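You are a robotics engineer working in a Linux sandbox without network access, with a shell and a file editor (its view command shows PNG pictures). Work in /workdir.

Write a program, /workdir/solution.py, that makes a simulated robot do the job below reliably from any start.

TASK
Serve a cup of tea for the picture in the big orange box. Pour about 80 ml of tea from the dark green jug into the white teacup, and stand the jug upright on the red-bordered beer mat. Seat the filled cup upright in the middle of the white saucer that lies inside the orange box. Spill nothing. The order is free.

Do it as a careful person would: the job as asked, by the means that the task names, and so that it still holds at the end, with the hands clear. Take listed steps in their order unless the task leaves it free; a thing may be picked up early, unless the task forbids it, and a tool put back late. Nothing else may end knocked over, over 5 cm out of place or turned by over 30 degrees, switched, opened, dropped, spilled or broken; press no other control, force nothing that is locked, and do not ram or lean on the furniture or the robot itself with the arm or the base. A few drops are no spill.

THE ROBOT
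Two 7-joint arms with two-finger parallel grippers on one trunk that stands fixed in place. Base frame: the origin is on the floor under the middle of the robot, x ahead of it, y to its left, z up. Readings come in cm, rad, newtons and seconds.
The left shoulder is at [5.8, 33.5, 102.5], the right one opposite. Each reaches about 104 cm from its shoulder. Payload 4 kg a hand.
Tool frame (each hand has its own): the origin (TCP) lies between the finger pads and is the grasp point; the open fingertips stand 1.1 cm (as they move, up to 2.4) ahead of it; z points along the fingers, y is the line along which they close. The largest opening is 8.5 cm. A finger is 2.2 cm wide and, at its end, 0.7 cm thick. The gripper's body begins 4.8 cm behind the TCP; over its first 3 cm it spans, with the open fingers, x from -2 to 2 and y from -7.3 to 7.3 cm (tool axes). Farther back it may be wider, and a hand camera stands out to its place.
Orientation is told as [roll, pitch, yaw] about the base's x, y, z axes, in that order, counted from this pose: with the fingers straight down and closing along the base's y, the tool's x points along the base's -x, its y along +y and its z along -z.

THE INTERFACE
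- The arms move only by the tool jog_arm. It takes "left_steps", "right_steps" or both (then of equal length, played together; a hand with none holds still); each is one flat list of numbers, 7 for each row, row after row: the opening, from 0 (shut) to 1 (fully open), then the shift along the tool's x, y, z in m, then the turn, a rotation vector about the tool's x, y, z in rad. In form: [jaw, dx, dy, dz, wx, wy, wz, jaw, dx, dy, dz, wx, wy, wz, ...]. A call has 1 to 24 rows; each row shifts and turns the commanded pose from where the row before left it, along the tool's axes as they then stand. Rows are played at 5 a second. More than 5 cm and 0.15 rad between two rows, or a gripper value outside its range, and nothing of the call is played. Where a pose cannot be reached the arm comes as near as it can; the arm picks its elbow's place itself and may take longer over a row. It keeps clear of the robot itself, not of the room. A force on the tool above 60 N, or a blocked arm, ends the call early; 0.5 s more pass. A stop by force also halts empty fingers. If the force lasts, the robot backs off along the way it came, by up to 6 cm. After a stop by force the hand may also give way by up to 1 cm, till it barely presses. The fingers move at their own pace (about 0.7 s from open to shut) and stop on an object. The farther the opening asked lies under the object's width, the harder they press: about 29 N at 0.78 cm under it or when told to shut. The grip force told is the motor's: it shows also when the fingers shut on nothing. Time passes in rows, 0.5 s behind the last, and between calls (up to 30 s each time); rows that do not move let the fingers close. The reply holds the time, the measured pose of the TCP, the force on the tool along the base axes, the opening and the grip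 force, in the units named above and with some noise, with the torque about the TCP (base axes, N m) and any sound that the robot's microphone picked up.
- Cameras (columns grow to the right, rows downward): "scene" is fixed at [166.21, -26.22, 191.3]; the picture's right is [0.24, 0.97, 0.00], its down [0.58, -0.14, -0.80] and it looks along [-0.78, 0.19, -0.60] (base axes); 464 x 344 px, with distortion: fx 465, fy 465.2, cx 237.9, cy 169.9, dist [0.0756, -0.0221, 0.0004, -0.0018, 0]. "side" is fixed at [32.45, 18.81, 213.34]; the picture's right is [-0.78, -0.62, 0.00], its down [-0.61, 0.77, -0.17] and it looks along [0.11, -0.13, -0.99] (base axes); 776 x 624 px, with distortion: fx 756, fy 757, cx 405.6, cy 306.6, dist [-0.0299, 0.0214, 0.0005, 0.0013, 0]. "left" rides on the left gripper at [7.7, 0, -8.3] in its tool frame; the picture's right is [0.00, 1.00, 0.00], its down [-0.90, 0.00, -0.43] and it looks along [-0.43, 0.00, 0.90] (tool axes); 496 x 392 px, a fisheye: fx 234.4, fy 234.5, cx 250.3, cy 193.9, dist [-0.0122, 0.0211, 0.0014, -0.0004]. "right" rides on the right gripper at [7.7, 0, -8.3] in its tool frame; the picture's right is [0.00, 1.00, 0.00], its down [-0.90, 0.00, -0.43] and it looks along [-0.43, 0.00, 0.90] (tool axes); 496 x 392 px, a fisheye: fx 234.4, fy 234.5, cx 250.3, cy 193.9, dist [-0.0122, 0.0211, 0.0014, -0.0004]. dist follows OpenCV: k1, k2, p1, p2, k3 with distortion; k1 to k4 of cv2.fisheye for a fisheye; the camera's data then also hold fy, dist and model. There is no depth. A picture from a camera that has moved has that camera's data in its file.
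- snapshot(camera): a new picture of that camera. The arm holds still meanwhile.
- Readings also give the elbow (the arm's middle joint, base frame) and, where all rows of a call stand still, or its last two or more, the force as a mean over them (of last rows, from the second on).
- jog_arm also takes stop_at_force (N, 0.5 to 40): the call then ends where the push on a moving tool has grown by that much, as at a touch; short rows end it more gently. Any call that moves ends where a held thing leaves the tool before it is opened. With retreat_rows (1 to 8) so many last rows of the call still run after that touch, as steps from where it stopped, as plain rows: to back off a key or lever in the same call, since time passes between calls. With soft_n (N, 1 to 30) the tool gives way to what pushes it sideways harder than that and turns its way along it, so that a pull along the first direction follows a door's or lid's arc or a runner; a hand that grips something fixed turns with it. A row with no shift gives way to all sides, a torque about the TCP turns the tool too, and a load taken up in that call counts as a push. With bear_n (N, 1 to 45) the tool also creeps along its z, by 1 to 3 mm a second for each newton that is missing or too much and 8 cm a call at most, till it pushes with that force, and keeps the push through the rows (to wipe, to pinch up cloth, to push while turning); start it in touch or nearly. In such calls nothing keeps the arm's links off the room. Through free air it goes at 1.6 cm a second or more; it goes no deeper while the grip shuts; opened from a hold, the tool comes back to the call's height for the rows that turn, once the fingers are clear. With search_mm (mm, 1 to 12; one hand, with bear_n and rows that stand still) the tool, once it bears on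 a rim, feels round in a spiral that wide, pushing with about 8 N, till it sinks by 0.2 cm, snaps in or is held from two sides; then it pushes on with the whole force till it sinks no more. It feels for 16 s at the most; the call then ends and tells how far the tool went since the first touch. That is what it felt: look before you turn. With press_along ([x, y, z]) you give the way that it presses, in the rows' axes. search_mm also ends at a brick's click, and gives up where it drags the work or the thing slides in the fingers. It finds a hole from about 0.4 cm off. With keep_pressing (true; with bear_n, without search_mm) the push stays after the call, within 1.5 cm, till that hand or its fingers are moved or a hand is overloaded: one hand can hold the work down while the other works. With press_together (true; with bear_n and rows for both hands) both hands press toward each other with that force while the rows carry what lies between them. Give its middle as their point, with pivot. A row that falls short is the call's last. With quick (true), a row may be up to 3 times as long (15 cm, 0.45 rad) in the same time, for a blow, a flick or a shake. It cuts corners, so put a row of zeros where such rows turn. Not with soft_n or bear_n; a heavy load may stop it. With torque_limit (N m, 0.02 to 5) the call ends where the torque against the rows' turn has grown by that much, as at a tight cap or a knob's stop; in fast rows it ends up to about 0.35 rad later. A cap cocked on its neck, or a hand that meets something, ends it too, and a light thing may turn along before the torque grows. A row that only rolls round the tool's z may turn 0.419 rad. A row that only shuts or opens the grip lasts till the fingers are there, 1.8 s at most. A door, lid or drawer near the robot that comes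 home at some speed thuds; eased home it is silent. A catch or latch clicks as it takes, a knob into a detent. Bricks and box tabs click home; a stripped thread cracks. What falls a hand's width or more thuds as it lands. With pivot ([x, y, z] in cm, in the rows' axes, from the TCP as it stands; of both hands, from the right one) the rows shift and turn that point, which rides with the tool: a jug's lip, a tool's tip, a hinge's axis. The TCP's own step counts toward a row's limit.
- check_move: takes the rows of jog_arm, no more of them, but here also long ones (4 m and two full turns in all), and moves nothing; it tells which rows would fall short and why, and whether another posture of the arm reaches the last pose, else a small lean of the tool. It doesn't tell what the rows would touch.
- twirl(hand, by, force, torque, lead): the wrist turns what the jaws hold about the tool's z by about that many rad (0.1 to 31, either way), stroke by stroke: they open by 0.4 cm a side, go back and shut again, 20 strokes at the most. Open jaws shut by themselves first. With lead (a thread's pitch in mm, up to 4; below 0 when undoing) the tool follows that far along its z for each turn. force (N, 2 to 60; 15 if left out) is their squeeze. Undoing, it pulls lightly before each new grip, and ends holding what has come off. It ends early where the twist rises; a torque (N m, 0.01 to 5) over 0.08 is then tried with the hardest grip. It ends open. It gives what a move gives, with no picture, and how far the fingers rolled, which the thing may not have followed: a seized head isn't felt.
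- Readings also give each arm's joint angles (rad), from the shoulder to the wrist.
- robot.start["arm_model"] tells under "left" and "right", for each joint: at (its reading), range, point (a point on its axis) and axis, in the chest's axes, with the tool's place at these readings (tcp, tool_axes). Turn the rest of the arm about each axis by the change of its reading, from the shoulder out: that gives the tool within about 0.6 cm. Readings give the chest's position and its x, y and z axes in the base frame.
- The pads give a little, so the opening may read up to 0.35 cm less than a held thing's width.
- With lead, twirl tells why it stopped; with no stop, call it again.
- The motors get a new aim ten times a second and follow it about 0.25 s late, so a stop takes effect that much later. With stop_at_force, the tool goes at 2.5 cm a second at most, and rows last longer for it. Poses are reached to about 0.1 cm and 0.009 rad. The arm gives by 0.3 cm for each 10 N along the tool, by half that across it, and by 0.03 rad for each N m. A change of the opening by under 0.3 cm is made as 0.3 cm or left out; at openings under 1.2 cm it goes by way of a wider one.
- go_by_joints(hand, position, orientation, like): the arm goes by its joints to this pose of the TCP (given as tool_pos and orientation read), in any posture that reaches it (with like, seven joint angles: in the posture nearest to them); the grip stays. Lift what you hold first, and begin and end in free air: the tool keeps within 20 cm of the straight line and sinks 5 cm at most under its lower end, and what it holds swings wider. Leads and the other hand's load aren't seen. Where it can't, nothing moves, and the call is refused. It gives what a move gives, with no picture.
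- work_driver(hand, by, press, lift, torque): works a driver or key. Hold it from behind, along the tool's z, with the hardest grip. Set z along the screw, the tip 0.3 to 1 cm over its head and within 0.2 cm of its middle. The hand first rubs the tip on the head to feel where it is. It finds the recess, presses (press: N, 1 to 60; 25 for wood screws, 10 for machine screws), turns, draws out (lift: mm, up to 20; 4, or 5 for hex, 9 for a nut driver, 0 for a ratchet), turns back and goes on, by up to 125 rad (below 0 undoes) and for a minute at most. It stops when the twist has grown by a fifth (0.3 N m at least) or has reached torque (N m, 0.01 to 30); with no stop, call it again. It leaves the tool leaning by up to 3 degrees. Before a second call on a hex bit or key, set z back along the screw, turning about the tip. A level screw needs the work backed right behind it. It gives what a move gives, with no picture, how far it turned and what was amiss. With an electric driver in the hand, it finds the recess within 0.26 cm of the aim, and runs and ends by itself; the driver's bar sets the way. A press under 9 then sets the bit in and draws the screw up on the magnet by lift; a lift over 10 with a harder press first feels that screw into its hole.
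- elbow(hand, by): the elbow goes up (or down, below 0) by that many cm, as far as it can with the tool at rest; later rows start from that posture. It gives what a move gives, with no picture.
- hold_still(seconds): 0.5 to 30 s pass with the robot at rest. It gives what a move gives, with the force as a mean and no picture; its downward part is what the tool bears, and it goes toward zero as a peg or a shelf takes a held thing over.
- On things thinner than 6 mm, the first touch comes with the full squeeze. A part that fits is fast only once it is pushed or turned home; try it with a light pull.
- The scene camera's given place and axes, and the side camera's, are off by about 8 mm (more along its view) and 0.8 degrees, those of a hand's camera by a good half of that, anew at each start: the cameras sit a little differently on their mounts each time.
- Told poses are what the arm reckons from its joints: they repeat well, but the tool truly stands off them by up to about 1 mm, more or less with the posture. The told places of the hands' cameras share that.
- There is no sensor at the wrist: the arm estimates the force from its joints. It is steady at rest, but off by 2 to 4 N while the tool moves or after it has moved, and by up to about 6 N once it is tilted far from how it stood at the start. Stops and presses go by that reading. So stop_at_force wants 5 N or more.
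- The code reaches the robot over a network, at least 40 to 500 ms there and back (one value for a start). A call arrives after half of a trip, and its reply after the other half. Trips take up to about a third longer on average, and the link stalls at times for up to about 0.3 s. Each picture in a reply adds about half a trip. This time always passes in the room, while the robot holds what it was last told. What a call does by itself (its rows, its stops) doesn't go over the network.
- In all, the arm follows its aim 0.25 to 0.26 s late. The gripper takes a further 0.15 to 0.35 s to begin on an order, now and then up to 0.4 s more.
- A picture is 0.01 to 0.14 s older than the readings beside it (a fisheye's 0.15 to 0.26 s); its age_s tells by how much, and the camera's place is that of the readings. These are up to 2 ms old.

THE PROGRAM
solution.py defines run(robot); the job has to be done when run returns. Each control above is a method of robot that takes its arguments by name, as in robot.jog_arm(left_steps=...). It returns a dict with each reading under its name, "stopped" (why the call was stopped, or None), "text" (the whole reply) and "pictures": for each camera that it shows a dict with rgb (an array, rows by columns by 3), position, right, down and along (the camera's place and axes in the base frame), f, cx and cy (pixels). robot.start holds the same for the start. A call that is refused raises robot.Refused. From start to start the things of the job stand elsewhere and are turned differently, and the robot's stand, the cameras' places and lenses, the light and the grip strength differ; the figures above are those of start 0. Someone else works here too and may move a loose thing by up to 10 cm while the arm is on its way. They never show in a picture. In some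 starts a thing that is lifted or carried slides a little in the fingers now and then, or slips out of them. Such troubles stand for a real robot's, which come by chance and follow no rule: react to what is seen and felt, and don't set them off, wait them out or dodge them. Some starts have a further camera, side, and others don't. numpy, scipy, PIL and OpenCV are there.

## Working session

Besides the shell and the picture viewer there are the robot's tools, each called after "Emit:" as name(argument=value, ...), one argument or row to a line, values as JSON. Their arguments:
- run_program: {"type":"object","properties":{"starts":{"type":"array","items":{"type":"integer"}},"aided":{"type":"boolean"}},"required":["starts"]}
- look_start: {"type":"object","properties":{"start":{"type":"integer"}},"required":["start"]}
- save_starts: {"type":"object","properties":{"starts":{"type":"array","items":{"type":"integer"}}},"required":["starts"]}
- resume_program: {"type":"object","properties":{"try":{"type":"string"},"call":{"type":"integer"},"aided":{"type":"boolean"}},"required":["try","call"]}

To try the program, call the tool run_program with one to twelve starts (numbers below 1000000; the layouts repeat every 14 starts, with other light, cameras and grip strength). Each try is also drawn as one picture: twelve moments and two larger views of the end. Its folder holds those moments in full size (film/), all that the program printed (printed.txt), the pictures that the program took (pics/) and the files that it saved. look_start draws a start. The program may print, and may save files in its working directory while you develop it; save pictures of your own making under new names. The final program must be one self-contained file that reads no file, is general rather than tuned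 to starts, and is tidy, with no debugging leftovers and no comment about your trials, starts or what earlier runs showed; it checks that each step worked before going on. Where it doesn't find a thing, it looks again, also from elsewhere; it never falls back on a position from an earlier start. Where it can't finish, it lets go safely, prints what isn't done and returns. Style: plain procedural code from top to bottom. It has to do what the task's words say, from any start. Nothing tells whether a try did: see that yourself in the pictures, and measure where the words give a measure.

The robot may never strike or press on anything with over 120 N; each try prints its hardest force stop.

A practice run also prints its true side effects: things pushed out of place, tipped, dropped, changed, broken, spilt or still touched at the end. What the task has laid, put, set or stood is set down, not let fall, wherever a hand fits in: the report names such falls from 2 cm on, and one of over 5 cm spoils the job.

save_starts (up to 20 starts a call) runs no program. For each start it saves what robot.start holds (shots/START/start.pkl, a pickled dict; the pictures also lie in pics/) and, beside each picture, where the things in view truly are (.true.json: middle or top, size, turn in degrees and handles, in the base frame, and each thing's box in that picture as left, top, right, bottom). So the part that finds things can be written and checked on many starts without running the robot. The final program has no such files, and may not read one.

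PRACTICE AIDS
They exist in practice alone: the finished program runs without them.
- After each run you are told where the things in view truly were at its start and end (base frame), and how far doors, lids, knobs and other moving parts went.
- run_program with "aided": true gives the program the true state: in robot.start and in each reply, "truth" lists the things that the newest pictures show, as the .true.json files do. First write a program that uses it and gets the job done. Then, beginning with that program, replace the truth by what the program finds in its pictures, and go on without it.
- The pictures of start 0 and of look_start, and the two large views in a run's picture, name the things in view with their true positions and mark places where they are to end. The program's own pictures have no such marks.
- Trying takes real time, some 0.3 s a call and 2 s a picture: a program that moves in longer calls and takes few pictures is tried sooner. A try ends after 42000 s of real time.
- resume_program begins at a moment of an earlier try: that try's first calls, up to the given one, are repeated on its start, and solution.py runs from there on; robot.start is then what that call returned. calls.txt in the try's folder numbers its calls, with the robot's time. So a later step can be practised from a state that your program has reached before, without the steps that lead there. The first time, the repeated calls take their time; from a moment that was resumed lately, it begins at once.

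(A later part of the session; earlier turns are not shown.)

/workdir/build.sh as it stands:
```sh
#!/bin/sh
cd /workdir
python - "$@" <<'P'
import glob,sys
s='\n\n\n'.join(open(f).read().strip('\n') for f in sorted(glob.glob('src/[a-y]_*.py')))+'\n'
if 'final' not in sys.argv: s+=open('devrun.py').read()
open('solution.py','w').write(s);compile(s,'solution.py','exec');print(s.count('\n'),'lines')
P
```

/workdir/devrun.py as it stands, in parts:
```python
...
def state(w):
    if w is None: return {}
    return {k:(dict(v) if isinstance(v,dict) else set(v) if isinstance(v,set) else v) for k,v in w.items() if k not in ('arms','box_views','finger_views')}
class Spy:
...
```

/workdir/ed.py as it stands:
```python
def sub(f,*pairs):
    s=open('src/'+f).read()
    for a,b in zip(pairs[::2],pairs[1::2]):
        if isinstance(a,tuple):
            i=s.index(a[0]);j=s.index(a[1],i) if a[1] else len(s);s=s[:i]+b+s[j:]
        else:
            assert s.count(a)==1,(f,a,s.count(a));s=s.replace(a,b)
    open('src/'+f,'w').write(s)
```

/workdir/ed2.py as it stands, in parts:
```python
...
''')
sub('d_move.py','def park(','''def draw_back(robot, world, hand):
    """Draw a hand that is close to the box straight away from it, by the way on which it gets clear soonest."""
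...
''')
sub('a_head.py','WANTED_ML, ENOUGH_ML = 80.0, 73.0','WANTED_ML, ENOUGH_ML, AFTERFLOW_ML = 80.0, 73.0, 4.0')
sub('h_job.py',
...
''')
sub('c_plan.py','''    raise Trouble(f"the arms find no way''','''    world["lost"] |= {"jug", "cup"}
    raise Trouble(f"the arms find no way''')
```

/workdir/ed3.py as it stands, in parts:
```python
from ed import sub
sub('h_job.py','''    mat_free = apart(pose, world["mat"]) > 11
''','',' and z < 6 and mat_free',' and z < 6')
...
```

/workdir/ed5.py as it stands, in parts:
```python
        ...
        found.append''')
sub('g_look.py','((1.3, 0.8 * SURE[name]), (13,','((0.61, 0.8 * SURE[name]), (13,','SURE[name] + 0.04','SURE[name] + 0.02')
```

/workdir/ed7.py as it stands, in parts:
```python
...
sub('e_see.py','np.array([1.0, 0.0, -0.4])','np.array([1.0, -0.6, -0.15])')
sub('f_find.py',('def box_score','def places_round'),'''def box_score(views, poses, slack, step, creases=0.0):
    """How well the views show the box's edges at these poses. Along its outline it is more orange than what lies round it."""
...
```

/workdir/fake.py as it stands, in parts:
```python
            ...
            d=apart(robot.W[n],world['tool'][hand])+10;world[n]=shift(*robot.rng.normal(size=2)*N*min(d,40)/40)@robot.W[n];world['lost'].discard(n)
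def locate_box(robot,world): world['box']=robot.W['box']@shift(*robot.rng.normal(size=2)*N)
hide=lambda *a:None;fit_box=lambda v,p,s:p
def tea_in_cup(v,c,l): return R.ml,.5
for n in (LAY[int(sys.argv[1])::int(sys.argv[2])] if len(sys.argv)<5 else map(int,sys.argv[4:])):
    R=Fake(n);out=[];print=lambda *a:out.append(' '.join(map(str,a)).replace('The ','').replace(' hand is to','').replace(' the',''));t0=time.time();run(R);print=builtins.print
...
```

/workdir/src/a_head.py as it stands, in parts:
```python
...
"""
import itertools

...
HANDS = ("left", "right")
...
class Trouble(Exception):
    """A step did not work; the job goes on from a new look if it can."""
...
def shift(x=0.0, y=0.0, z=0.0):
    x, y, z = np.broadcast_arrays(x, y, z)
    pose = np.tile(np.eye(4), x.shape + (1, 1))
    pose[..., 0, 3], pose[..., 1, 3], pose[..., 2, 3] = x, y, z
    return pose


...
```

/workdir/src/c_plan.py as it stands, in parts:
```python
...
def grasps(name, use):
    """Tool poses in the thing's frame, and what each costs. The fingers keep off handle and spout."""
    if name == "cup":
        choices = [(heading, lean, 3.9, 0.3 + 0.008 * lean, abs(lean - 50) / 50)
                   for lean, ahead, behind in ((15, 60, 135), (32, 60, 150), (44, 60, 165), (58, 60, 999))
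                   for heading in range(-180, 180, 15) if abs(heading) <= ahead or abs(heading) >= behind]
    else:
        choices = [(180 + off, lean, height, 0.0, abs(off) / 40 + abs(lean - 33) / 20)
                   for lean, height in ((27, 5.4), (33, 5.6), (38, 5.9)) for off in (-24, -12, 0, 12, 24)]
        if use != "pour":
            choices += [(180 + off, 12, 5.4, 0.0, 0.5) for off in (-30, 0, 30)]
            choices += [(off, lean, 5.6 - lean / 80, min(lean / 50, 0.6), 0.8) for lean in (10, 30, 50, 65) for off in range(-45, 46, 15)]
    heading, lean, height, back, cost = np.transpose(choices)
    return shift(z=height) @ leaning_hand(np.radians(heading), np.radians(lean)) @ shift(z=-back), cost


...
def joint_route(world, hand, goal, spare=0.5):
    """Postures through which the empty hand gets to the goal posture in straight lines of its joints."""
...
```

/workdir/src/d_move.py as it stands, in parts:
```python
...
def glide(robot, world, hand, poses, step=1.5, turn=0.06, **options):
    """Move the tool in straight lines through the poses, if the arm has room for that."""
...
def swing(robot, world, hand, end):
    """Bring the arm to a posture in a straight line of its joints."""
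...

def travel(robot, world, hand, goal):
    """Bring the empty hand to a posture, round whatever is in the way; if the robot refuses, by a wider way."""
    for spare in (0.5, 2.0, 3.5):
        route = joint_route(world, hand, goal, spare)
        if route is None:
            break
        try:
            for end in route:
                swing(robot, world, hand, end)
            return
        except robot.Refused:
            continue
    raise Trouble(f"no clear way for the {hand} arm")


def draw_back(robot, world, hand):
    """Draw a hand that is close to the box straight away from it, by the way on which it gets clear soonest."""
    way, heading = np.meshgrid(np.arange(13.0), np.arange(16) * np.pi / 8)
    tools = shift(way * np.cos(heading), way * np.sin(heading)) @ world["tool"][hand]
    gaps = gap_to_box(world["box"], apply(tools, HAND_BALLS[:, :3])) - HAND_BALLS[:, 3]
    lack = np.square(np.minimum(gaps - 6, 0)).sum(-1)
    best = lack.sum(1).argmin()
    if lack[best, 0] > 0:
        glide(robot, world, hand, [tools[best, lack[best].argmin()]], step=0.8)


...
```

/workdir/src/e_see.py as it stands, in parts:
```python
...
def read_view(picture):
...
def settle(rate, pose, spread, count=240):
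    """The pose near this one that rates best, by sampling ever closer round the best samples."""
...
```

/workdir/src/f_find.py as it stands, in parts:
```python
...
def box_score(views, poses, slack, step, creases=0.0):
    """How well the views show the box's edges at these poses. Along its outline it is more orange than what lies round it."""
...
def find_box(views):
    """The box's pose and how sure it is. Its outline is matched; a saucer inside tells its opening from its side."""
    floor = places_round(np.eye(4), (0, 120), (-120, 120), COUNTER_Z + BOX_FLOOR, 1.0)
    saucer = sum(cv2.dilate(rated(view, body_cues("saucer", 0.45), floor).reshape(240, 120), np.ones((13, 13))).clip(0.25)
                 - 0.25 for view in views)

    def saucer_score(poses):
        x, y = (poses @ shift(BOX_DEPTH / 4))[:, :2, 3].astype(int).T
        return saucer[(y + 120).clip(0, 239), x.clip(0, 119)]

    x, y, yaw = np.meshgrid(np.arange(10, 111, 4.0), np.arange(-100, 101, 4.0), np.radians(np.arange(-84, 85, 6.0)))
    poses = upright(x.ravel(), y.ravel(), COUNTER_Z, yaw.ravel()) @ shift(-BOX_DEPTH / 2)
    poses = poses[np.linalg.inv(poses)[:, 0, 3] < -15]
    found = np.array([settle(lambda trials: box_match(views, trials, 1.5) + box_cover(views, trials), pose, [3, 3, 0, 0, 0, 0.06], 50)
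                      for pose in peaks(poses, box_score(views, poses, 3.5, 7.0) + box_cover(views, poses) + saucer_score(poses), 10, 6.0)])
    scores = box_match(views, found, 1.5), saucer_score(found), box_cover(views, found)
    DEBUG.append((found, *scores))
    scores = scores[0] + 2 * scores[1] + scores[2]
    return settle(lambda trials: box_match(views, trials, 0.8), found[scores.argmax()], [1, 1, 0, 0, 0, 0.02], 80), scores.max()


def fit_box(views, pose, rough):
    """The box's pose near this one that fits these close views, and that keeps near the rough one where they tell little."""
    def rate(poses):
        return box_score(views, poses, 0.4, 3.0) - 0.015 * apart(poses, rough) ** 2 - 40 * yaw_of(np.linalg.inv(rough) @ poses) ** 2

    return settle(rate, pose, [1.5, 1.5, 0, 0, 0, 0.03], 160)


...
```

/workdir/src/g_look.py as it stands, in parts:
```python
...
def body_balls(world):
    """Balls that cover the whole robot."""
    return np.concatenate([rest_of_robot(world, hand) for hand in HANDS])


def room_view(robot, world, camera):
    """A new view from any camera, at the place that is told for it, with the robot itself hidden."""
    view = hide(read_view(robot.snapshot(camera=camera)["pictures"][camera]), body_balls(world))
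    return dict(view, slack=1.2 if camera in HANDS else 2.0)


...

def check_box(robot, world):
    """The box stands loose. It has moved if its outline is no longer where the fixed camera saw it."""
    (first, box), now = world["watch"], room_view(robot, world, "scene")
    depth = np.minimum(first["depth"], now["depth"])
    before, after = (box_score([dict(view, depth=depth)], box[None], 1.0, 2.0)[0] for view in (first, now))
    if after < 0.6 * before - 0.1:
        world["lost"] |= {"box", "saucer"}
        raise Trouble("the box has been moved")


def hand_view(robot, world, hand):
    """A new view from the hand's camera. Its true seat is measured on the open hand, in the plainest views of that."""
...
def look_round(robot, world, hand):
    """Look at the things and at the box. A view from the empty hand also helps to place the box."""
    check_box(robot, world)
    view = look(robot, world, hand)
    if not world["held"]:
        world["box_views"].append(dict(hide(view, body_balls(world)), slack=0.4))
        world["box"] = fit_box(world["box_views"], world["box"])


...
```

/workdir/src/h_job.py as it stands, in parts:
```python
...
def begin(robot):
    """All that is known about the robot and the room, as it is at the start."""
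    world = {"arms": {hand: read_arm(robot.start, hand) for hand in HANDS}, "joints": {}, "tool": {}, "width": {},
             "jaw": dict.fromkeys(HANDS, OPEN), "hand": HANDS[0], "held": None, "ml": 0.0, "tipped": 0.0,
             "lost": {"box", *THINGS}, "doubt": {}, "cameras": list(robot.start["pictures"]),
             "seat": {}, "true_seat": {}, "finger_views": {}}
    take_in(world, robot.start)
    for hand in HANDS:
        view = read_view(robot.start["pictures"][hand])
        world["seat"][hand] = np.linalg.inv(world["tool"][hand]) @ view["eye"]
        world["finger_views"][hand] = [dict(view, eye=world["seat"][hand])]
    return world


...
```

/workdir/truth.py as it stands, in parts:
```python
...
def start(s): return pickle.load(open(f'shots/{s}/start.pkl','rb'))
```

```bash
cd /workdir && cat v6.py k6.py k7.py q8.py q9.py q1.py devlib.py; ls runs shots | tr '\n' ' '
```

```text
exec(open('dv.py').read())
def views(s):
    d=start(s);w=begin(type('R',(),{'start':d}));V={c:hide(read_view(p),body_balls(w)) for c,p in d['pictures'].items()}
    for h in HANDS: V[h]['eye']=V[h]['eye']@np.linalg.inv(w['seat'][h])@np.linalg.inv(camera_error(w['finger_views'][h]))@w['seat'][h]
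    return V
for s in map(int,sys.argv[1:]):
    W=true_things(truth(s));V=views(s);o=[];t=time.time()
    if 'box' not in W: W=true_things(truth(s%14))
    def err(P): D=np.linalg.inv(W['box'])@P@shift(0,28);return np.array([D[0,3],D[1,3]-28,np.degrees(yaw_of(D))])
    for cams in (('scene','left','right','side'),('scene','left','right'))[1-('side' in V):]:
        P,sc=find_box([V[c] for c in cams]);F,a,b=DEBUG[-1];bad=np.array([abs(err(f)).max()>9 for f in F]);tot=a+2*b
        k,j=np.argmax(tot-99*bad),np.argmax(tot-99*~bad);o.append('%.1f+%.1f (%.1f+%.1f)%s %-17s'%(a[k],b[k],a[j],b[j],'!' if tot[j]>tot[k]-.5 or bad.all() else ' ',err(P).round(1)))
    print(s,s%14,*o,'%.0fs'%(time.time()-t),flush=True)
exec(open('v6.py').read().split('for s in map')[0])
import os
R=[]
for s in sorted(int(x) for x in os.listdir('shots'))[int(sys.argv[1])::2]:
    W=true_things(truth(s));t=time.time()
    if 'box' not in W or s%14==2: continue
    V=views(s)
    def err(P): D=np.linalg.inv(W['box'])@P@shift(0,28);return np.array([D[0,3],D[1,3]-28,np.degrees(yaw_of(D))])
    for cams in (('scene','left','right','side'),('scene','left','right'))[1-('side' in V):]:
        P,sc=find_box([V[c] for c in cams]);F,*S=DEBUG[-1];R.append((s,len(cams),np.array([err(f) for f in F]),np.array(S),err(P),sc))
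    pickle.dump(R,open('/tmp/k6_%s.pkl'%sys.argv[1],'wb'))
import pickle,numpy as np
np.set_printoptions(precision=1,suppress=True,linewidth=200)
R=sum([pickle.load(open(f'/tmp/k6_{k}.pkl','rb')) for k in (0,1)],[]);print(len(R))
for wt in ((1,2,1),(1,1,1),(1,3,1),(1,2,.5),(1,2,2),(1,0,1)):
    M=[]
    for s,n,E,S,e,sc in R:
        t=np.dot(wt,S);bad=abs(E).max(1)>7;M.append((round(float((t-99*bad).max()-(t-99*~bad).max()),1),s,n))
    print(wt,sorted(M)[:9])
E=np.array([r[4] for r in R]);print('err pct',np.percentile(abs(E),[50,90,97],axis=0).T,'score',np.percentile([r[5] for r in R],[0,10,50]))
for s,n,E,S,e,sc in R:
    if abs(e[:2]).max()>1.8 or abs(e[2])>3: print(s,s%14,n,e,round(sc,1))
exec(open('dv.py').read())
C=np.array([[0,BOX_HALF,0],[0,-BOX_HALF,0]])
def fit2(V,pose):
    return settle(lambda t:sum(box_score([v],t,s,4.0)*k for v,s,k in V),pose,[1,1,0,0,0,.02],80)
for run in sys.argv[1:]:
    L=getlog(run);S=load(run);T=true_things({x['name']:x for x in L[0][3]['truth']});t=T.get('box') if 'box' in T else next(W['box'] for *_,W in S if 'box' in W)
    d=L[0][3];ww=begin(type('R',(),{'start':d}));V0={c:hide(read_view(p),body_balls(ww)) for c,p in d['pictures'].items()}
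    e=lambda b:'%.1f,%.1f/%.1f'%(*apply(np.linalg.inv(t)@b,C)[0,:2],np.degrees(yaw_of(np.linalg.inv(t)@b)))
    b=S[0][4]['box'];print(run[4:],'T' if 'viewing box' in [x['name'] for x in L[0][3]['truth']] else 's','start',e(b));B={k:b for k in ('old','a','b')};H=[];out={k:[] for k in B}
    for i,tag,v,p,w,a,W in S:
        if w['held'] or len(H)>5 or tag=='pick' and a['jaw'][a['hand']]==0: continue
        w=dict(w,arms=ww['arms']);H.append(hide(v,body_balls(w)))
        B['old']=a['box']
        B['a']=fit2([(V0[c],1.5 if c in HANDS else 2.5,1) for c in V0]+[(h,.6,1) for h in H],B['a'])
        B['b']=fit2([(V0[c],1.2 if c in HANDS else 2.0,.5) for c in V0]+[(h,.4,1) for h in H],B['b'])
        for k in B: out[k].append(e(B[k]))
    for k in B: print('    ',k,' '.join(out[k]),flush=True)
exec(open('dv.py').read())
for run in sys.argv[1:]:
    L=getlog(run);T={};t=0;o=[]
    for i,(n,tag,k,r,w) in enumerate(L[:-1]):
        t=r.get('time_s',t)
        for x in r.get('truth') or []:
            p=np.r_[x['centre'][:2],x.get('yaw',0)];nm=x['name']
            held={'jug':'water jug','cup':'teacup'}.get(((w or {}).get('held') or {}).get('thing'))
            if nm in T and nm!=held and T[nm][2]!=nm and np.abs(p-T[nm][0])[:2].max()>.3: o.append('%s %s calls %d-%d t=%.0f %s'%(nm,(p-T[nm][0]).round(1),T[nm][1],i,t,tag))
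            T[nm]=(p,i,held)
    print(run,[x for x in o])
# plan from a logged state: q1.py RUN [index]
exec(open('dv.py').read())
L=getlog(sys.argv[1]);w=dict(L[int(sys.argv[2]) if len(sys.argv)>2 else -1][4],arms={h:read_arm(L[0][3],h) for h in HANDS})
B=np.linalg.inv(w['box'])
for n in THINGS: print(n,(B@w[n])[:3,3],np.degrees(yaw_of(B@w[n])).round())
print('apart',apart(w['jug'],w['cup']),'ml',w['ml'])
for m in (0.6,0):
  for h in HANDS:
    f=left_to(dict(w,margin=m),h)
    for n,use in (('jug','pour'),('jug','move'),('cup','move')):
        G,_=grasps(n,use);r=hand_room(f,w[n]@G,n);r2=hand_room(f,w[n]@G,n,np.tile(w[n],(len(G),1,1)))
        print(m,h,n,use,'hand room %.1f held %.1f'%(r.max(),r2.max()),len(plan_pick(f,h,n,use)['room']))
t=time.time()
try: j=next_job(w);print({k:v for k,v in j.items() if k!='plan'},j['plan']['room'])
except Trouble as e: print(e)
print(time.time()-t)
import time,pickle,sys
from truth import *
np.set_printoptions(precision=2,suppress=True,linewidth=200)
def true_things(T):
    w={}
    for n,k,o in (('water jug','jug',1.65),('teacup','cup',1.7),('beer mat','mat',0),('saucer','saucer',0)):
        if n not in T: continue
        t=T[n];a=np.radians(t['yaw']);w[k]=upright(t['centre'][0]-o*np.cos(a),t['centre'][1]-o*np.sin(a),t['foot_top_z'][0],a)
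    if 'viewing box' in T:
        t=T['viewing box'];w['box']=upright(*t['centre'][:2],94,np.radians(t['yaw']+90))@shift(-22.5)
    elif 'saucer' in T:
        t=T['saucer'];w['box']=upright(*t['centre'][:2],94,np.radians(t['yaw']+90))@shift(-11.5)
    return w
def true_world(s):
    d=start(s);w=true_things(truth(s))
    w['arms']={h:read_arm(d,h) for h in HANDS};w['joints']={h:np.array(d[h+'_joint angles']) for h in HANDS}
    return w
LAY=[0,1,3,4,5,6,7,8,9,10,11,12,13]
runs: 003_start0 004_start0 005_start6 006_start0 007_start6 008_start6 009_start5 009_start6 010_start6 011_start7 011_start8 012_start7 013_start8 016_start4 016_start5 016_start7 017_start0 017_start1 017_start10 017_start11 017_start13 017_start19 017_start26 017_start3 017_start4 017_start6 017_start8 017_start9 018_start13  shots: 0 1 10 102 104 105 106 107 109 11 110 111 113 116 12 120 121 124 125 13 130 135 139 14 144 15 158 17 18 19 20 21 22 23 24 25 26 27 28 29 3 31 32 33 34 35 36 37 38 39 4 40 5 6 7 8 9 99 
```

```bash
cd /workdir && cp -r src src_bak3 && cat > /tmp/e.py <<'E'
from ed import sub
sub('g_look.py',
('def room_view','def check_box'),'''def fixed_view(robot, world, camera):
    """A new view from a fixed camera, with the robot itself hidden."""
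    return hide(read_view(robot.snapshot(camera=camera)["pictures"][camera]), body_balls(world))


def locate_box(robot, world):
    """Find the box in all cameras' pictures, or else draw the hands back and look again; get the hands clear of it."""
    for _ in range(4):
        close = [hide(hand_view(robot, world, hand), body_balls(world)) for hand in HANDS]
        fixed = {camera: fixed_view(robot, world, camera) for camera in world["fixed_cameras"]}
        box, score = find_box(close + list(fixed.values()))
        if score > 2.5:
            seen = settle(lambda poses: box_score([fixed["scene"]], poses, 1.0, 3.0), box, [1.5, 1.5, 0, 0, 0, 0.02], 80)
            world.update(box=box, rough_box=box, box_views=close, watch=(fixed["scene"], seen))
            world["lost"].discard("box")
            for hand in HANDS:
                draw_back(robot, world, hand)
            return
        for hand in HANDS:
            glide(robot, world, hand, [shift(-3) @ world["tool"][hand]], step=0.5, stop_at_force=6)
    raise Trouble("the orange box is not to be found")


''',
'room_view(robot, world, "scene")','fixed_view(robot, world, "scene")',
'''        world["box_views"].append(dict(hide(view, body_balls(world)), slack=0.4))
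        world["box"] = fit_box(world["box_views"], world["box"])''','''        world["box_views"].append(hide(view, body_balls(world)))
        world["box"] = fit_box(world["box_views"], world["box"], world["rough_box"])''')
sub('h_job.py','"cameras": list(robot.start["pictures"]),','"fixed_cameras": sorted(set(robot.start["pictures"]) - set(HANDS)),')
sub('f_find.py','scores = scores[0] + 2 * scores[1] + scores[2]','scores = scores[0] + 3 * scores[1] + scores[2]')
sub('d_move.py',('def travel','def draw_back'),'''def travel(robot, world, hand, goal):
    """Bring the empty hand to a posture, round whatever is in the way: widely if it can, and anew if the robot refuses."""
    for spare in (3.0, 1.5, 0.5, 0.5):
        route = joint_route(world, hand, goal, spare)
        if route:
            with contextlib.suppress(robot.Refused):
                for end in route:
                    swing(robot, world, hand, end)
                return
    raise Trouble(f"no clear way for the {hand} arm")


''')
sub('a_head.py','import itertools','import contextlib\nimport itertools')
E
python /tmp/e.py
python - <<'E'
s=open('/workdir/fake.py').read()
s=s.replace("def locate_box(robot,world): world['box']=robot.W['box']@shift(*robot.rng.normal(size=2)*N)\nhide=lambda *a:None;fit_box=lambda v,p,s:p",
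"""def locate_box(robot,world):
    world['box']=robot.W['box']@shift(*robot.rng.normal(size=2)*N);world['lost'].discard('box')
    for h in HANDS: draw_back(robot,world,h)
look_round=look""")
open('/workdir/fake.py','w').write(s)
s=open('/workdir/devrun.py').read()
s=s.replace("('arms','box_views','finger_views')","('arms','box_views','finger_views','watch')")
open('/workdir/devrun.py','w').write(s)
E
export OMP_NUM_THREADS=1; (timeout 570 python fake.py 0 2 > /tmp/f0.txt 2>&1 &  timeout 570 python fake.py 1 2 > /tmp/f1.txt 2>&1; wait); cat /tmp/f0.txt /tmp/f1.txt
```

```text
0 left move jug. | left pour jug. | right serve cup. | Done, with about 74 ml of tea in cup. t=326 cpu=30 low 2.0 jug 0.2 cup 0.1 ('survey/look_at/take_turn/park/travel/swing', 'right', array([-0.97, -0.27,  0.32,  2.01, -0.5 ,  0.97,  0.4 ]), 290)
3 left pour jug. | right serve cup. | Done, with about 74 ml of tea in cup. t=282 cpu=19 low 0.8 jug 0.2 cup 0.1 ('survey/look_at/travel/swing', 'left', array([-0.83, -0.13, -0.64,  1.42, -0.08,  1.83, -2.97]), 21)
5 left pour jug. | right serve cup. | Done, with about 74 ml of tea in cup. t=274 cpu=11 low 2.7 jug 0.2 cup 0.1 ('do_job/put/set_down/play', 'left', array([ 0.35,  0.94, -0.03,  0.74, -0.14,  0.82,  0.26]), 136)
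7 left pour jug. | right serve cup. | Done, with about 74 ml of tea in cup. t=281 cpu=23 low 2.3 jug 0.1 cup 0.1 ('do_job/carry/glide/play', 'left', array([-0.1 ,  1.  , -1.08,  0.83,  0.4 ,  1.83,  1.94]), 72)
9 left move cup. | left pour jug. | left serve cup. | Done, with about 74 ml of tea in cup. t=298 cpu=71 low 0.2 jug 0.2 cup 0.1 ('survey/look_at/take_turn/park/travel/swing', 'right', array([ 0.9 ,  0.5 ,  0.08,  0.65, -0.04,  1.99,  2.29]), 5)
11 left pour jug. | left serve cup. | Done, with about 74 ml of tea in cup. t=244 cpu=17 low 0.5 jug 0.1 cup 0.1 ('locate_box/draw_back/glide/play', 'right', array([-0.8 , -0.  ,  0.04,  1.6 , -0.  ,  1.55, -2.31]), 1)
13 left move cup. | right pour jug. | right serve cup. | Done, with about 74 ml of tea in cup. t=325 cpu=68 low -0.9 jug 0.3 cup 0.2 ('survey/look_at/travel/swing', 'left', array([ 0.94,  0.57,  0.09,  0.52, -0.06,  2.05,  2.25]), 25)
1 left pour jug. | right serve cup. | Done, with about 74 ml of tea in cup. t=291 cpu=19 low -2.3 jug 0.1 cup 0.1 ('locate_box/draw_back/glide/play', 'right', array([ 0.77,  0.22,  1.92,  1.63,  2.94, -1.59,  1.16]), 1)
4 left move jug. | right pour jug. | right serve cup. | Done, with about 74 ml of tea in cup. t=334 cpu=30 low 0.8 jug 0.0 cup 0.2 ('survey/look_at/travel/swing', 'left', array([ 0.92,  0.45,  0.18,  0.74, -0.08,  1.96,  2.35]), 23)
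6 left pour jug. | right serve cup. | Done, with about 74 ml of tea in cup. t=257 cpu=12 low -1.0 jug 0.1 cup 0.2 ('survey/look_at/travel/swing', 'left', array([ 1.09, -0.24,  0.52,  1.3 ,  0.13,  2.05,  2.61]), 18)
8 left pour jug. | left serve cup. | Done, with about 74 ml of tea in cup. t=249 cpu=13 low 0.1 jug 0.2 cup 0.4 ('survey/look_at/take_turn/park/travel/swing', 'right', array([ 0.9 ,  0.5 ,  0.08,  0.65, -0.04,  2.  ,  2.29]), 3)
10 right move cup. | left pour jug. | right serve cup. | Done, with about 74 ml of tea in cup. t=366 cpu=23 low 0.9 jug 0.2 cup 0.1 ('do_job/pick/travel/swing', 'right', array([ 1.19,  1.  , -0.11,  0.43,  0.86,  1.95, -1.77]), 273)
12 left pour jug. | left serve cup. | Done, with about 74 ml of tea in cup. t=240 cpu=11 low 0.7 jug 0.2 cup 0.1 ('survey/look_at/take_turn/park/travel/swing', 'right', array([ 0.9 ,  0.46,  0.11,  0.71, -0.05,  1.97,  2.32]), 3)
```

```bash
cd /workdir && python - <<'E'
s=open('/workdir/fake.py').read()
if '_pick' not in s:
    s=s.replace("look_round=look","""look_round=look
_pick=pick
def pick(r,w,j):
    g=j['plan']['grasp'];print('[h%d l%d r%.1f%s]'%(np.degrees(np.arctan2(g[1,2],g[0,2])),np.degrees(np.arccos(-g[2,2])),j['plan']['room'],'D'*('path' in j['plan'])));_pick(r,w,j)""")
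open('/workdir/fake.py','w').write(s)
E
export OMP_NUM_THREADS=1; (timeout 570 python fake.py 0 2 .3 0 4 9 13 10 > /tmp/f0.txt 2>&1 &  timeout 570 python q1.py 017_start1 > /tmp/f1.txt 2>&1; timeout 200 python q1.py 017_start3 >> /tmp/f1.txt 2>&1;  wait); cut -c1-260 /tmp/f0.txt /tmp/f1.txt
```

```text
0 left move jug. | [h150 l11 r4.0] | left pour jug. | [h-156 l26 r1.9] | right serve cup. | [h-165 l44 r2.2] | Done, with about 74 ml of tea in cup. t=326 cpu=29 low 2.0 jug 0.2 cup 0.1 ('survey/look_at/take_turn/park/travel/swing', 'right', array([-0.97, -0.2
4 left move jug. | [h-156 l32 r3.7] | right pour jug. | [h156 l38 r1.3] | right serve cup. | [h0 l44 r0.9D] | Done, with about 74 ml of tea in cup. t=330 cpu=39 low 0.8 jug 0.2 cup 0.1 ('survey/look_at/travel/swing', 'left', array([ 0.92,  0.45,  0.18,  0.74, 
9 left move cup. | [h150 l32 r3.1] | left pour jug. | [h-156 l38 r2.0] | left serve cup. | [h165 l44 r1.6D] | Done, with about 74 ml of tea in cup. t=291 cpu=14 low 0.2 jug 0.1 cup 0.1 ('survey/look_at/take_turn/park/travel/swing', 'right', array([ 0.9 ,  0.5 
13 right move cup. | [h-45 l32 r4.0] | right pour jug. | [h156 l26 r1.4] | right serve cup. | [h45 l44 r2.0D] | Done, with about 74 ml of tea in cup. t=341 cpu=40 low -0.9 jug 0.1 cup 0.1 ('survey/look_at/travel/swing', 'left', array([ 0.94,  0.57,  0.09,  0.5
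10 right move cup. | [h-14 l32 r3.9] | left pour jug. | [h-156 l32 r2.0] | right serve cup. | [h-29 l44 r0.8] | Done, with about 74 ml of tea in cup. t=390 cpu=21 low 0.9 jug 0.2 cup 0.1 ('do_job/pick/pick/travel/swing', 'right', array([ 1.19,  1.  , -0.12,  0
jug [33.65 53.7   0.  ] 37.0
cup [26.84 48.24  0.  ] -98.0
mat [44.44 67.4   0.  ] 31.0
saucer [11.07  0.57  6.4 ] -3.0
apart 8.726330210965358 ml 0.0
0.6 left jug pour hand room 14.2 held 4.9 0
0.6 left jug move hand room 14.2 held 4.9 123
0.6 left cup move hand room 8.5 held 3.4 54
0.6 right jug pour hand room 14.2 held 4.9 0
0.6 right jug move hand room 14.2 held 4.9 3
0.6 right cup move hand room 8.5 held 3.4 1
0 left jug pour hand room 14.2 held 4.9 0
0 left jug move hand room 14.2 held 4.9 133
0 left cup move hand room 8.5 held 3.4 59
0 right jug pour hand room 14.2 held 4.9 0
0 right jug move hand room 14.2 held 4.9 8
0 right cup move hand room 8.5 held 3.4 3
{'thing': 'jug', 'use': 'move', 'onto': None, 'place': array([47.98, 25.76, 94.  ]), 'hand': 'left', 'yaw': np.float64(0.6812983745442465)} 3.7538188309850513
10.348588466644287
jug [17.62 42.08  0.  ] 10.0
cup [ 8.94 41.9   0.  ] 176.0
mat [16.51 75.45  0.  ] -17.0
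saucer [10.59 -0.    6.4 ] -0.0
apart 8.685150664828075 ml 83.702
0.6 left jug pour hand room 8.8 held 4.7 49
0.6 left jug move hand room 8.8 held 4.7 153
0.6 left cup move hand room 6.2 held 3.2 120
0.6 right jug pour hand room 8.8 held 4.7 0
0.6 right jug move hand room 8.8 held 4.7 40
0.6 right cup move hand room 6.2 held 3.2 87
0 left jug pour hand room 8.8 held 4.7 64
0 left jug move hand room 8.8 held 4.7 190
0 left cup move hand room 6.2 held 3.2 153
0 right jug pour hand room 8.8 held 4.7 0
0 right jug move hand room 8.8 held 4.7 44
0 right cup move hand room 6.2 held 3.2 102
{'thing': 'jug', 'use': 'move', 'onto': 'mat', 'hand': 'left'} 4.0
1.307746410369873
```

```bash
cd /workdir && python - <<'E'
from ed import sub
sub('c_plan.py','for lean in (10, 30, 50, 65) for off','for lean in (10, 30, 45) for off')
E
./build.sh
```

```text
1584 lines
```

Emit:
run_program(
  starts=[210,211,213,214,215,216,217,218,219,220,221,223],
  aided=true,
)

```text
start 210: the program ran to its end; ended at 527 s after 291 calls; force stops 0; side effects: none; picture: runs/020_start210/film.png
truly, at the start (base frame, cm): water jug middle [58.2, 35.6, 98.3], turned -57.0 degrees; teacup middle [59.6, 11.2, 97.1], turned -170.0 degrees; beer mat middle [80.0, 5.6, 94.1], turned -59.0 degrees; saucer middle [62.0, -34.0, 101.6], turned -90.0 degrees; viewing box middle [73.0, -34.0, 116.4], turned -90.0 degrees
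truly, at the end (base frame, cm): water jug middle [78.9, 6.8, 98.5], turned 134.0 degrees; teacup middle [60.1, -33.6, 104.0], turned 171.0 degrees; beer mat middle [80.0, 5.6, 94.1], turned -59.0 degrees; saucer middle [62.0, -34.0, 101.6], turned -90.0 degrees
The left hand is to move the jug.
Trouble: the left arm did not reach its posture: None
The left hand is to move the jug.
The left hand is to pour the jug.
Trouble: no longer in sight: mat
The left hand is to pour the jug.
Trouble: no longer in sight: mat
The left hand is to pour the jug.
The right hand is to serve the cup.
Done, with about 74 ml of tea in the cup.
calls 293 pics 132 real 2524

start 211: the program ran to its end; ended at 492 s after 257 calls; force stops 0; side effects: none; picture: runs/020_start211/film.png
truly, at the start (base frame, cm): water jug middle [36.6, 18.4, 98.3], turned 0.0 degrees; teacup middle [55.2, 8.7, 97.1], turned -98.0 degrees; beer mat middle [72.3, 30.0, 94.1], turned -57.0 degrees; saucer middle [42.0, -35.7, 101.6], turned -90.0 degrees; viewing box middle [53.0, -35.7, 116.4], turned -90.0 degrees
truly, at the end (base frame, cm): water jug middle [72.1, 31.5, 98.5], turned 84.0 degrees; teacup middle [43.2, -36.1, 104.0], turned -26.0 degrees; beer mat middle [72.3, 30.0, 94.1], turned -57.0 degrees; saucer middle [42.0, -35.7, 101.6], turned -90.0 degrees
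The left hand is to pour the jug.
Trouble: the jug has slid in the fingers
The left hand is to move the jug.
Trouble: the jug has slid in the fingers
The left hand is to move the jug.
Trouble: the jug has slid in the fingers
The left hand is to pour the jug.
The right hand is to serve the cup.
Done, with about 74 ml of tea in the cup.
calls 259 pics 99 real 2334

start 213: the program ran to its end; ended at 349 s after 196 calls; force stops 0; side effects: none; picture: runs/020_start213/film.png
truly, at the start (base frame, cm): water jug middle [22.8, 38.2, 98.3], turned -143.0 degrees; teacup middle [42.5, 24.5, 97.1], turned -135.0 degrees; beer mat middle [25.2, 55.2, 94.1], turned 29.0 degrees; saucer middle [75.4, -1.9, 101.6], turned -45.0 degrees
truly, at the end (base frame, cm): water jug middle [25.7, 56.6, 98.5], turned 82.0 degrees; teacup middle [74.8, -3.3, 104.0], turned -118.0 degrees; beer mat middle [25.2, 55.2, 94.1], turned 28.0 degrees; saucer middle [75.4, -1.9, 101.6], turned -45.0 degrees
The left hand is to pour the jug.
The right hand is to serve the cup.
Trouble: the cup does not stand as it did
The right hand is to serve the cup.
Trouble: the cup does not stand as it did
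The right hand is to serve the cup.
Done, with about 77 ml of tea in the cup.
calls 198 pics 82 real 2137

start 214: the program ran to its end; ended at 352 s after 209 calls; force stops 0; side effects: none; picture: runs/020_start214/film.png
truly, at the start (base frame, cm): water jug middle [55.4, -15.2, 98.3], turned 64.0 degrees; teacup middle [35.3, -24.8, 97.1], turned -27.0 degrees; beer mat middle [48.2, -46.5, 94.1], turned -20.0 degrees; saucer middle [7.2, -66.4, 101.6], turned -135.0 degrees; viewing box middle [14.9, -74.2, 116.4], turned -135.0 degrees
truly, at the end (base frame, cm): water jug middle [47.2, -45.2, 98.5], turned 132.0 degrees; teacup middle [8.6, -66.9, 104.0], turned -33.0 degrees; beer mat middle [48.2, -46.5, 94.1], turned -20.0 degrees; saucer middle [7.2, -66.4, 101.6], turned -135.0 degrees; viewing box middle [14.9, -74.2, 116.4], turned -135.0 degrees
truly, parts that move: left pump handle turns from 0 (shut) to 48 (open) degrees: -0 at the start, -0 to -0 on the way, -0 at the end; middle pump handle turns from 0 (shut) to 48 (open) degrees: -0 at the start, -0 to -0 on the way, -0 at the end
The left hand is to move the jug.
The right hand is to pour the jug.
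The right hand is to serve the cup.
Done, with about 74 ml of tea in the cup.
calls 211 pics 86 real 1048

start 215: the program ran to its end; ended at 463 s after 271 calls; force stops 0; side effects: none; picture: runs/020_start215/film.png
truly, at the start (base frame, cm): water jug middle [62.0, 28.9, 98.3], turned 136.0 degrees; teacup middle [52.3, 4.9, 97.1], turned -157.0 degrees; beer mat middle [83.2, 0.1, 94.1], turned -85.0 degrees; saucer middle [57.0, -45.8, 101.6], turned -90.0 degrees
truly, at the end (base frame, cm): water jug middle [81.9, 1.1, 98.5], turned 142.0 degrees; teacup middle [55.3, -46.2, 104.0], turned -150.0 degrees; beer mat middle [83.2, 0.1, 94.1], turned -85.0 degrees; saucer middle [57.0, -45.8, 101.6], turned -90.0 degrees
truly, parts that move: left pump handle turns from 0 (shut) to 48 (open) degrees: -0 at the start, -0 to -0 on the way, -0 at the end
The left hand is to pour the jug.
Trouble: the jug has slid in the fingers
The left hand is to move the jug.
The right hand is to serve the cup.
The right hand is to serve the cup.
Trouble: the cup does not stand as it did
The right hand is to serve the cup.
Trouble: the cup does not stand as it did
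The right hand is to serve the cup.
Trouble: the cup does not stand as it did
The right hand is to serve the cup.
Trouble: the right arm did not reach its posture: None
The right hand is to serve the cup.
Trouble: the cup does not stand as it did
The right hand is to serve the cup.
Trouble: the cup does not stand as it did
The right hand is to serve the cup.
Done, with about 82 ml of tea in the cup.
calls 273 pics 112 real 2389

start 216: the program ran to its end; ended at 4081 s after 1837 calls; force stops 0; side effects: none; picture: runs/020_start216/film.png
truly, at the start (base frame, cm): water jug middle [24.2, 66.9, 98.3], turned -153.0 degrees; teacup middle [41.8, 32.3, 97.1], turned -135.0 degrees; beer mat middle [31.8, 60.2, 94.1], turned -42.0 degrees; saucer middle [74.7, 5.9, 101.6], turned -45.0 degrees
truly, at the end (base frame, cm): water jug middle [31.5, 61.9, 98.5], turned 101.0 degrees; teacup middle [73.3, 5.2, 104.0], turned -152.0 degrees; beer mat middle [31.8, 60.2, 94.1], turned -42.0 degrees; saucer middle [74.7, 5.9, 101.6], turned -45.0 degrees
The left hand is to pour the jug.
Trouble: the jug has slid in the fingers
The left hand is to move the jug.
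The right hand is to serve the cup.
Done, with about 75 ml of tea in the cup.
calls 1839 pics 488 real 18203

start 217: the program ran to its end; ended at 4084 s after 1658 calls; force stops 0; side effects: none; picture: runs/020_start217/film.png
truly, at the start (base frame, cm): water jug middle [64.5, 39.2, 98.3], turned -154.0 degrees; teacup middle [45.8, 7.9, 97.1], turned -56.0 degrees; beer mat middle [61.2, 7.9, 94.1], turned -138.0 degrees; saucer middle [52.0, -32.1, 101.6], turned -90.0 degrees; viewing box middle [63.0, -32.1, 116.4], turned -90.0 degrees
truly, at the end (base frame, cm): water jug middle [62.3, 8.9, 98.5], turned 44.0 degrees; teacup middle [52.1, -33.3, 104.0], turned -86.0 degrees; beer mat middle [61.2, 7.9, 94.1], turned -138.0 degrees; saucer middle [52.0, -32.1, 101.6], turned -90.0 degrees
Trouble: the right arm did not reach its posture: None
The left hand is to pour the jug.
Trouble: the jug has slid in the fingers
The left hand is to pour the jug.
Trouble: the jug has slid in the fingers
The left hand is to pour the jug.
The right hand is to serve the cup.
Done, with about 74 ml of tea in the cup.
calls 1660 pics 451 real 18963

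start 218: the program ran to its end; ended at 286 s after 170 calls; force stops 0; side effects: none; picture: runs/020_start218/film.png
truly, at the start (base frame, cm): water jug middle [19.9, 46.2, 98.3], turned 154.0 degrees; teacup middle [38.0, 49.8, 97.1], turned -135.0 degrees; beer mat middle [18.0, 67.5, 94.1], turned 5.0 degrees; saucer middle [68.9, 11.7, 101.6], turned -45.0 degrees; viewing box middle [76.7, 19.5, 116.4], turned -45.0 degrees
truly, at the end (base frame, cm): water jug middle [16.6, 67.9, 98.5], turned 170.0 degrees; teacup middle [67.3, 11.0, 104.0], turned -147.0 degrees; beer mat middle [18.0, 67.5, 94.1], turned 5.0 degrees; saucer middle [68.9, 11.7, 101.6], turned -45.0 degrees
The left hand is to pour the jug.
The left hand is to serve the cup.
Done, with about 82 ml of tea in the cup.
calls 172 pics 73 real 2043

start 219: the program ran to its end; ended at 723 s after 171 calls; force stops 0; side effects: none; picture: runs/020_start219/film.png
truly, at the start (base frame, cm): water jug middle [18.6, 63.2, 98.3], turned -159.0 degrees; teacup middle [34.2, 48.5, 97.1], turned -163.0 degrees; beer mat middle [34.4, 89.5, 94.1], turned 29.0 degrees; saucer middle [58.7, 21.9, 101.6], turned -45.0 degrees; viewing box middle [66.5, 29.7, 116.4], turned -45.0 degrees
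truly, at the end (base frame, cm): water jug middle [18.6, 63.2, 98.3], turned -159.0 degrees; teacup middle [34.2, 48.5, 97.1], turned -163.0 degrees; beer mat middle [34.4, 89.5, 94.1], turned 29.0 degrees; saucer middle [58.7, 21.9, 101.6], turned -45.0 degrees
The left hand is to move the cup.
Trouble: the cup does not stand as it did
The left hand is to move the cup.
Trouble: the cup does not stand as it did
The left hand is to move the cup.
Trouble: the cup does not stand as it did
The left hand is to move the cup.
Trouble: the cup does not stand as it did
The left hand is to move the cup.
Trouble: the cup does not stand as it did
The left hand is to move the cup.
Trouble: the cup does not stand as it did
The left hand is to move the cup.
Trouble: the cup does not stand as it did
The left hand is to move the cup.
Trouble: the cup does not stand as it did
The left hand is to move the cup.
Trouble: the cup does not stand as it did
The left hand is to move the cup.
Trouble: the cup does not stand as it did
The left hand is to move the cup.
Trouble: the cup does not stand as it did
The left hand is to move the cup.
Trouble: the cup does not stand as it did
The left hand is to move the cup.
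Trouble: the cup does not stand as it did
The left hand is to move the cup.
Trouble: the cup does not stand as it did
The left hand is to move the cup.
Trouble: the cup does not stand as it did
The left hand is to move the cup.
Trouble: the cup does not stand as it did
The left hand is to move the cup.
Trouble: the cup does not stand as it did
The left hand is to move the cup.
Trouble: the cup does not stand as it did
The left hand is to move the cup.
Trouble: the cup does not stand as it did
The left hand is to move the cup.
Trouble: the cup does not stand as it did
Not done: the cup holds about 0 ml of tea; the jug does not stand on the beer mat; the cup does not sit in the middle of the saucer
calls 173 pics 62 real 1648

start 220: the program ran to its end; ended at 599 s after 323 calls; force stops 0; side effects: none; picture: runs/020_start220/film.png
truly, at the start (base frame, cm): water jug middle [71.9, 45.1, 98.3], turned 168.0 degrees; teacup middle [53.3, 13.6, 97.1], turned 22.0 degrees; beer mat middle [74.8, 16.5, 94.1], turned 83.0 degrees; saucer middle [58.2, -30.0, 101.6], turned -90.0 degrees; viewing box middle [69.2, -30.0, 116.4], turned -90.0 degrees
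truly, at the end (base frame, cm): water jug middle [75.7, 17.9, 98.5], turned 67.0 degrees; teacup middle [59.6, -30.8, 104.0], turned -24.0 degrees; beer mat middle [74.8, 16.5, 94.1], turned 83.0 degrees; saucer middle [58.2, -30.0, 101.6], turned -90.0 degrees
The left hand is to pour the jug.
Trouble: the jug has slid in the fingers
Trouble: the arms find no way to handle the jug
The left hand is to move the jug.
The left hand is to pour the jug.
Trouble: the jug has slid in the fingers
The left hand is to pour the jug.
Trouble: the jug has slid in the fingers
The left hand is to move the jug.
The left hand is to serve the cup.
The left hand is to move the jug.
Done, with about 74 ml of tea in the cup.
calls 325 pics 141 real 2824

start 221: the program ran to its end; ended at 4067 s after 1562 calls; force stops 0; side effects: none; picture: runs/020_start221/film.png
truly, at the start (base frame, cm): water jug middle [58.0, 14.7, 98.3], turned -168.0 degrees; teacup middle [41.1, 3.9, 97.1], turned -77.0 degrees; beer mat middle [55.6, 3.6, 94.1], turned -29.0 degrees; saucer middle [45.8, -35.0, 101.6], turned -90.0 degrees; viewing box middle [56.8, -35.0, 116.4], turned -90.0 degrees
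truly, at the end (base frame, cm): water jug middle [56.7, 4.4, 98.5], turned 38.0 degrees; teacup middle [47.2, -35.0, 104.0], turned -12.0 degrees; beer mat middle [55.6, 3.6, 94.1], turned -29.0 degrees; saucer middle [45.8, -35.0, 101.6], turned -90.0 degrees
The left hand is to pour the jug.
Trouble: the jug has slid in the fingers
The left hand is to pour the jug.
The left hand is to serve the cup.
Done, with about 73 ml of tea in the cup.
calls 1564 pics 425 real 17962

start 223: the program ran to its end; ended at 788 s after 415 calls; force stops 0; side effects: none; picture: runs/020_start223/film.png
truly, at the start (base frame, cm): water jug middle [55.2, -5.1, 98.3], turned -91.0 degrees; teacup middle [37.7, -38.2, 97.1], turned -66.0 degrees; beer mat middle [61.9, -25.5, 94.1], turned -65.0 degrees; saucer middle [5.3, -68.2, 101.6], turned -135.0 degrees; viewing box middle [13.1, -76.0, 116.4], turned -135.0 degrees
truly, at the end (base frame, cm): water jug middle [60.9, -23.8, 98.5], turned 124.0 degrees; teacup middle [6.1, -69.7, 104.0], turned -65.0 degrees; beer mat middle [61.9, -25.6, 94.1], turned -65.0 degrees; saucer middle [5.3, -68.2, 101.6], turned -135.0 degrees; viewing box middle [13.1, -76.0, 116.4], turned -135.0 degrees
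The right hand is to move the cup.
The right hand is to pour the jug.
Trouble: the jug has slid in the fingers
The left hand is to move the jug.
The right hand is to serve the cup.
Trouble: the right arm did not reach its posture: None
The right hand is to serve the cup.
Trouble: the cup does not stand as it did
The right hand is to move the jug.
Trouble: the jug has slid in the fingers
The right hand is to serve the cup.
Trouble: the cup does not stand as it did
The right hand is to move the jug.
The right hand is to move the jug.
The right hand is to serve the cup.
Done, with about 74 ml of tea in the cup.
calls 417 pics 169 real 3510
```

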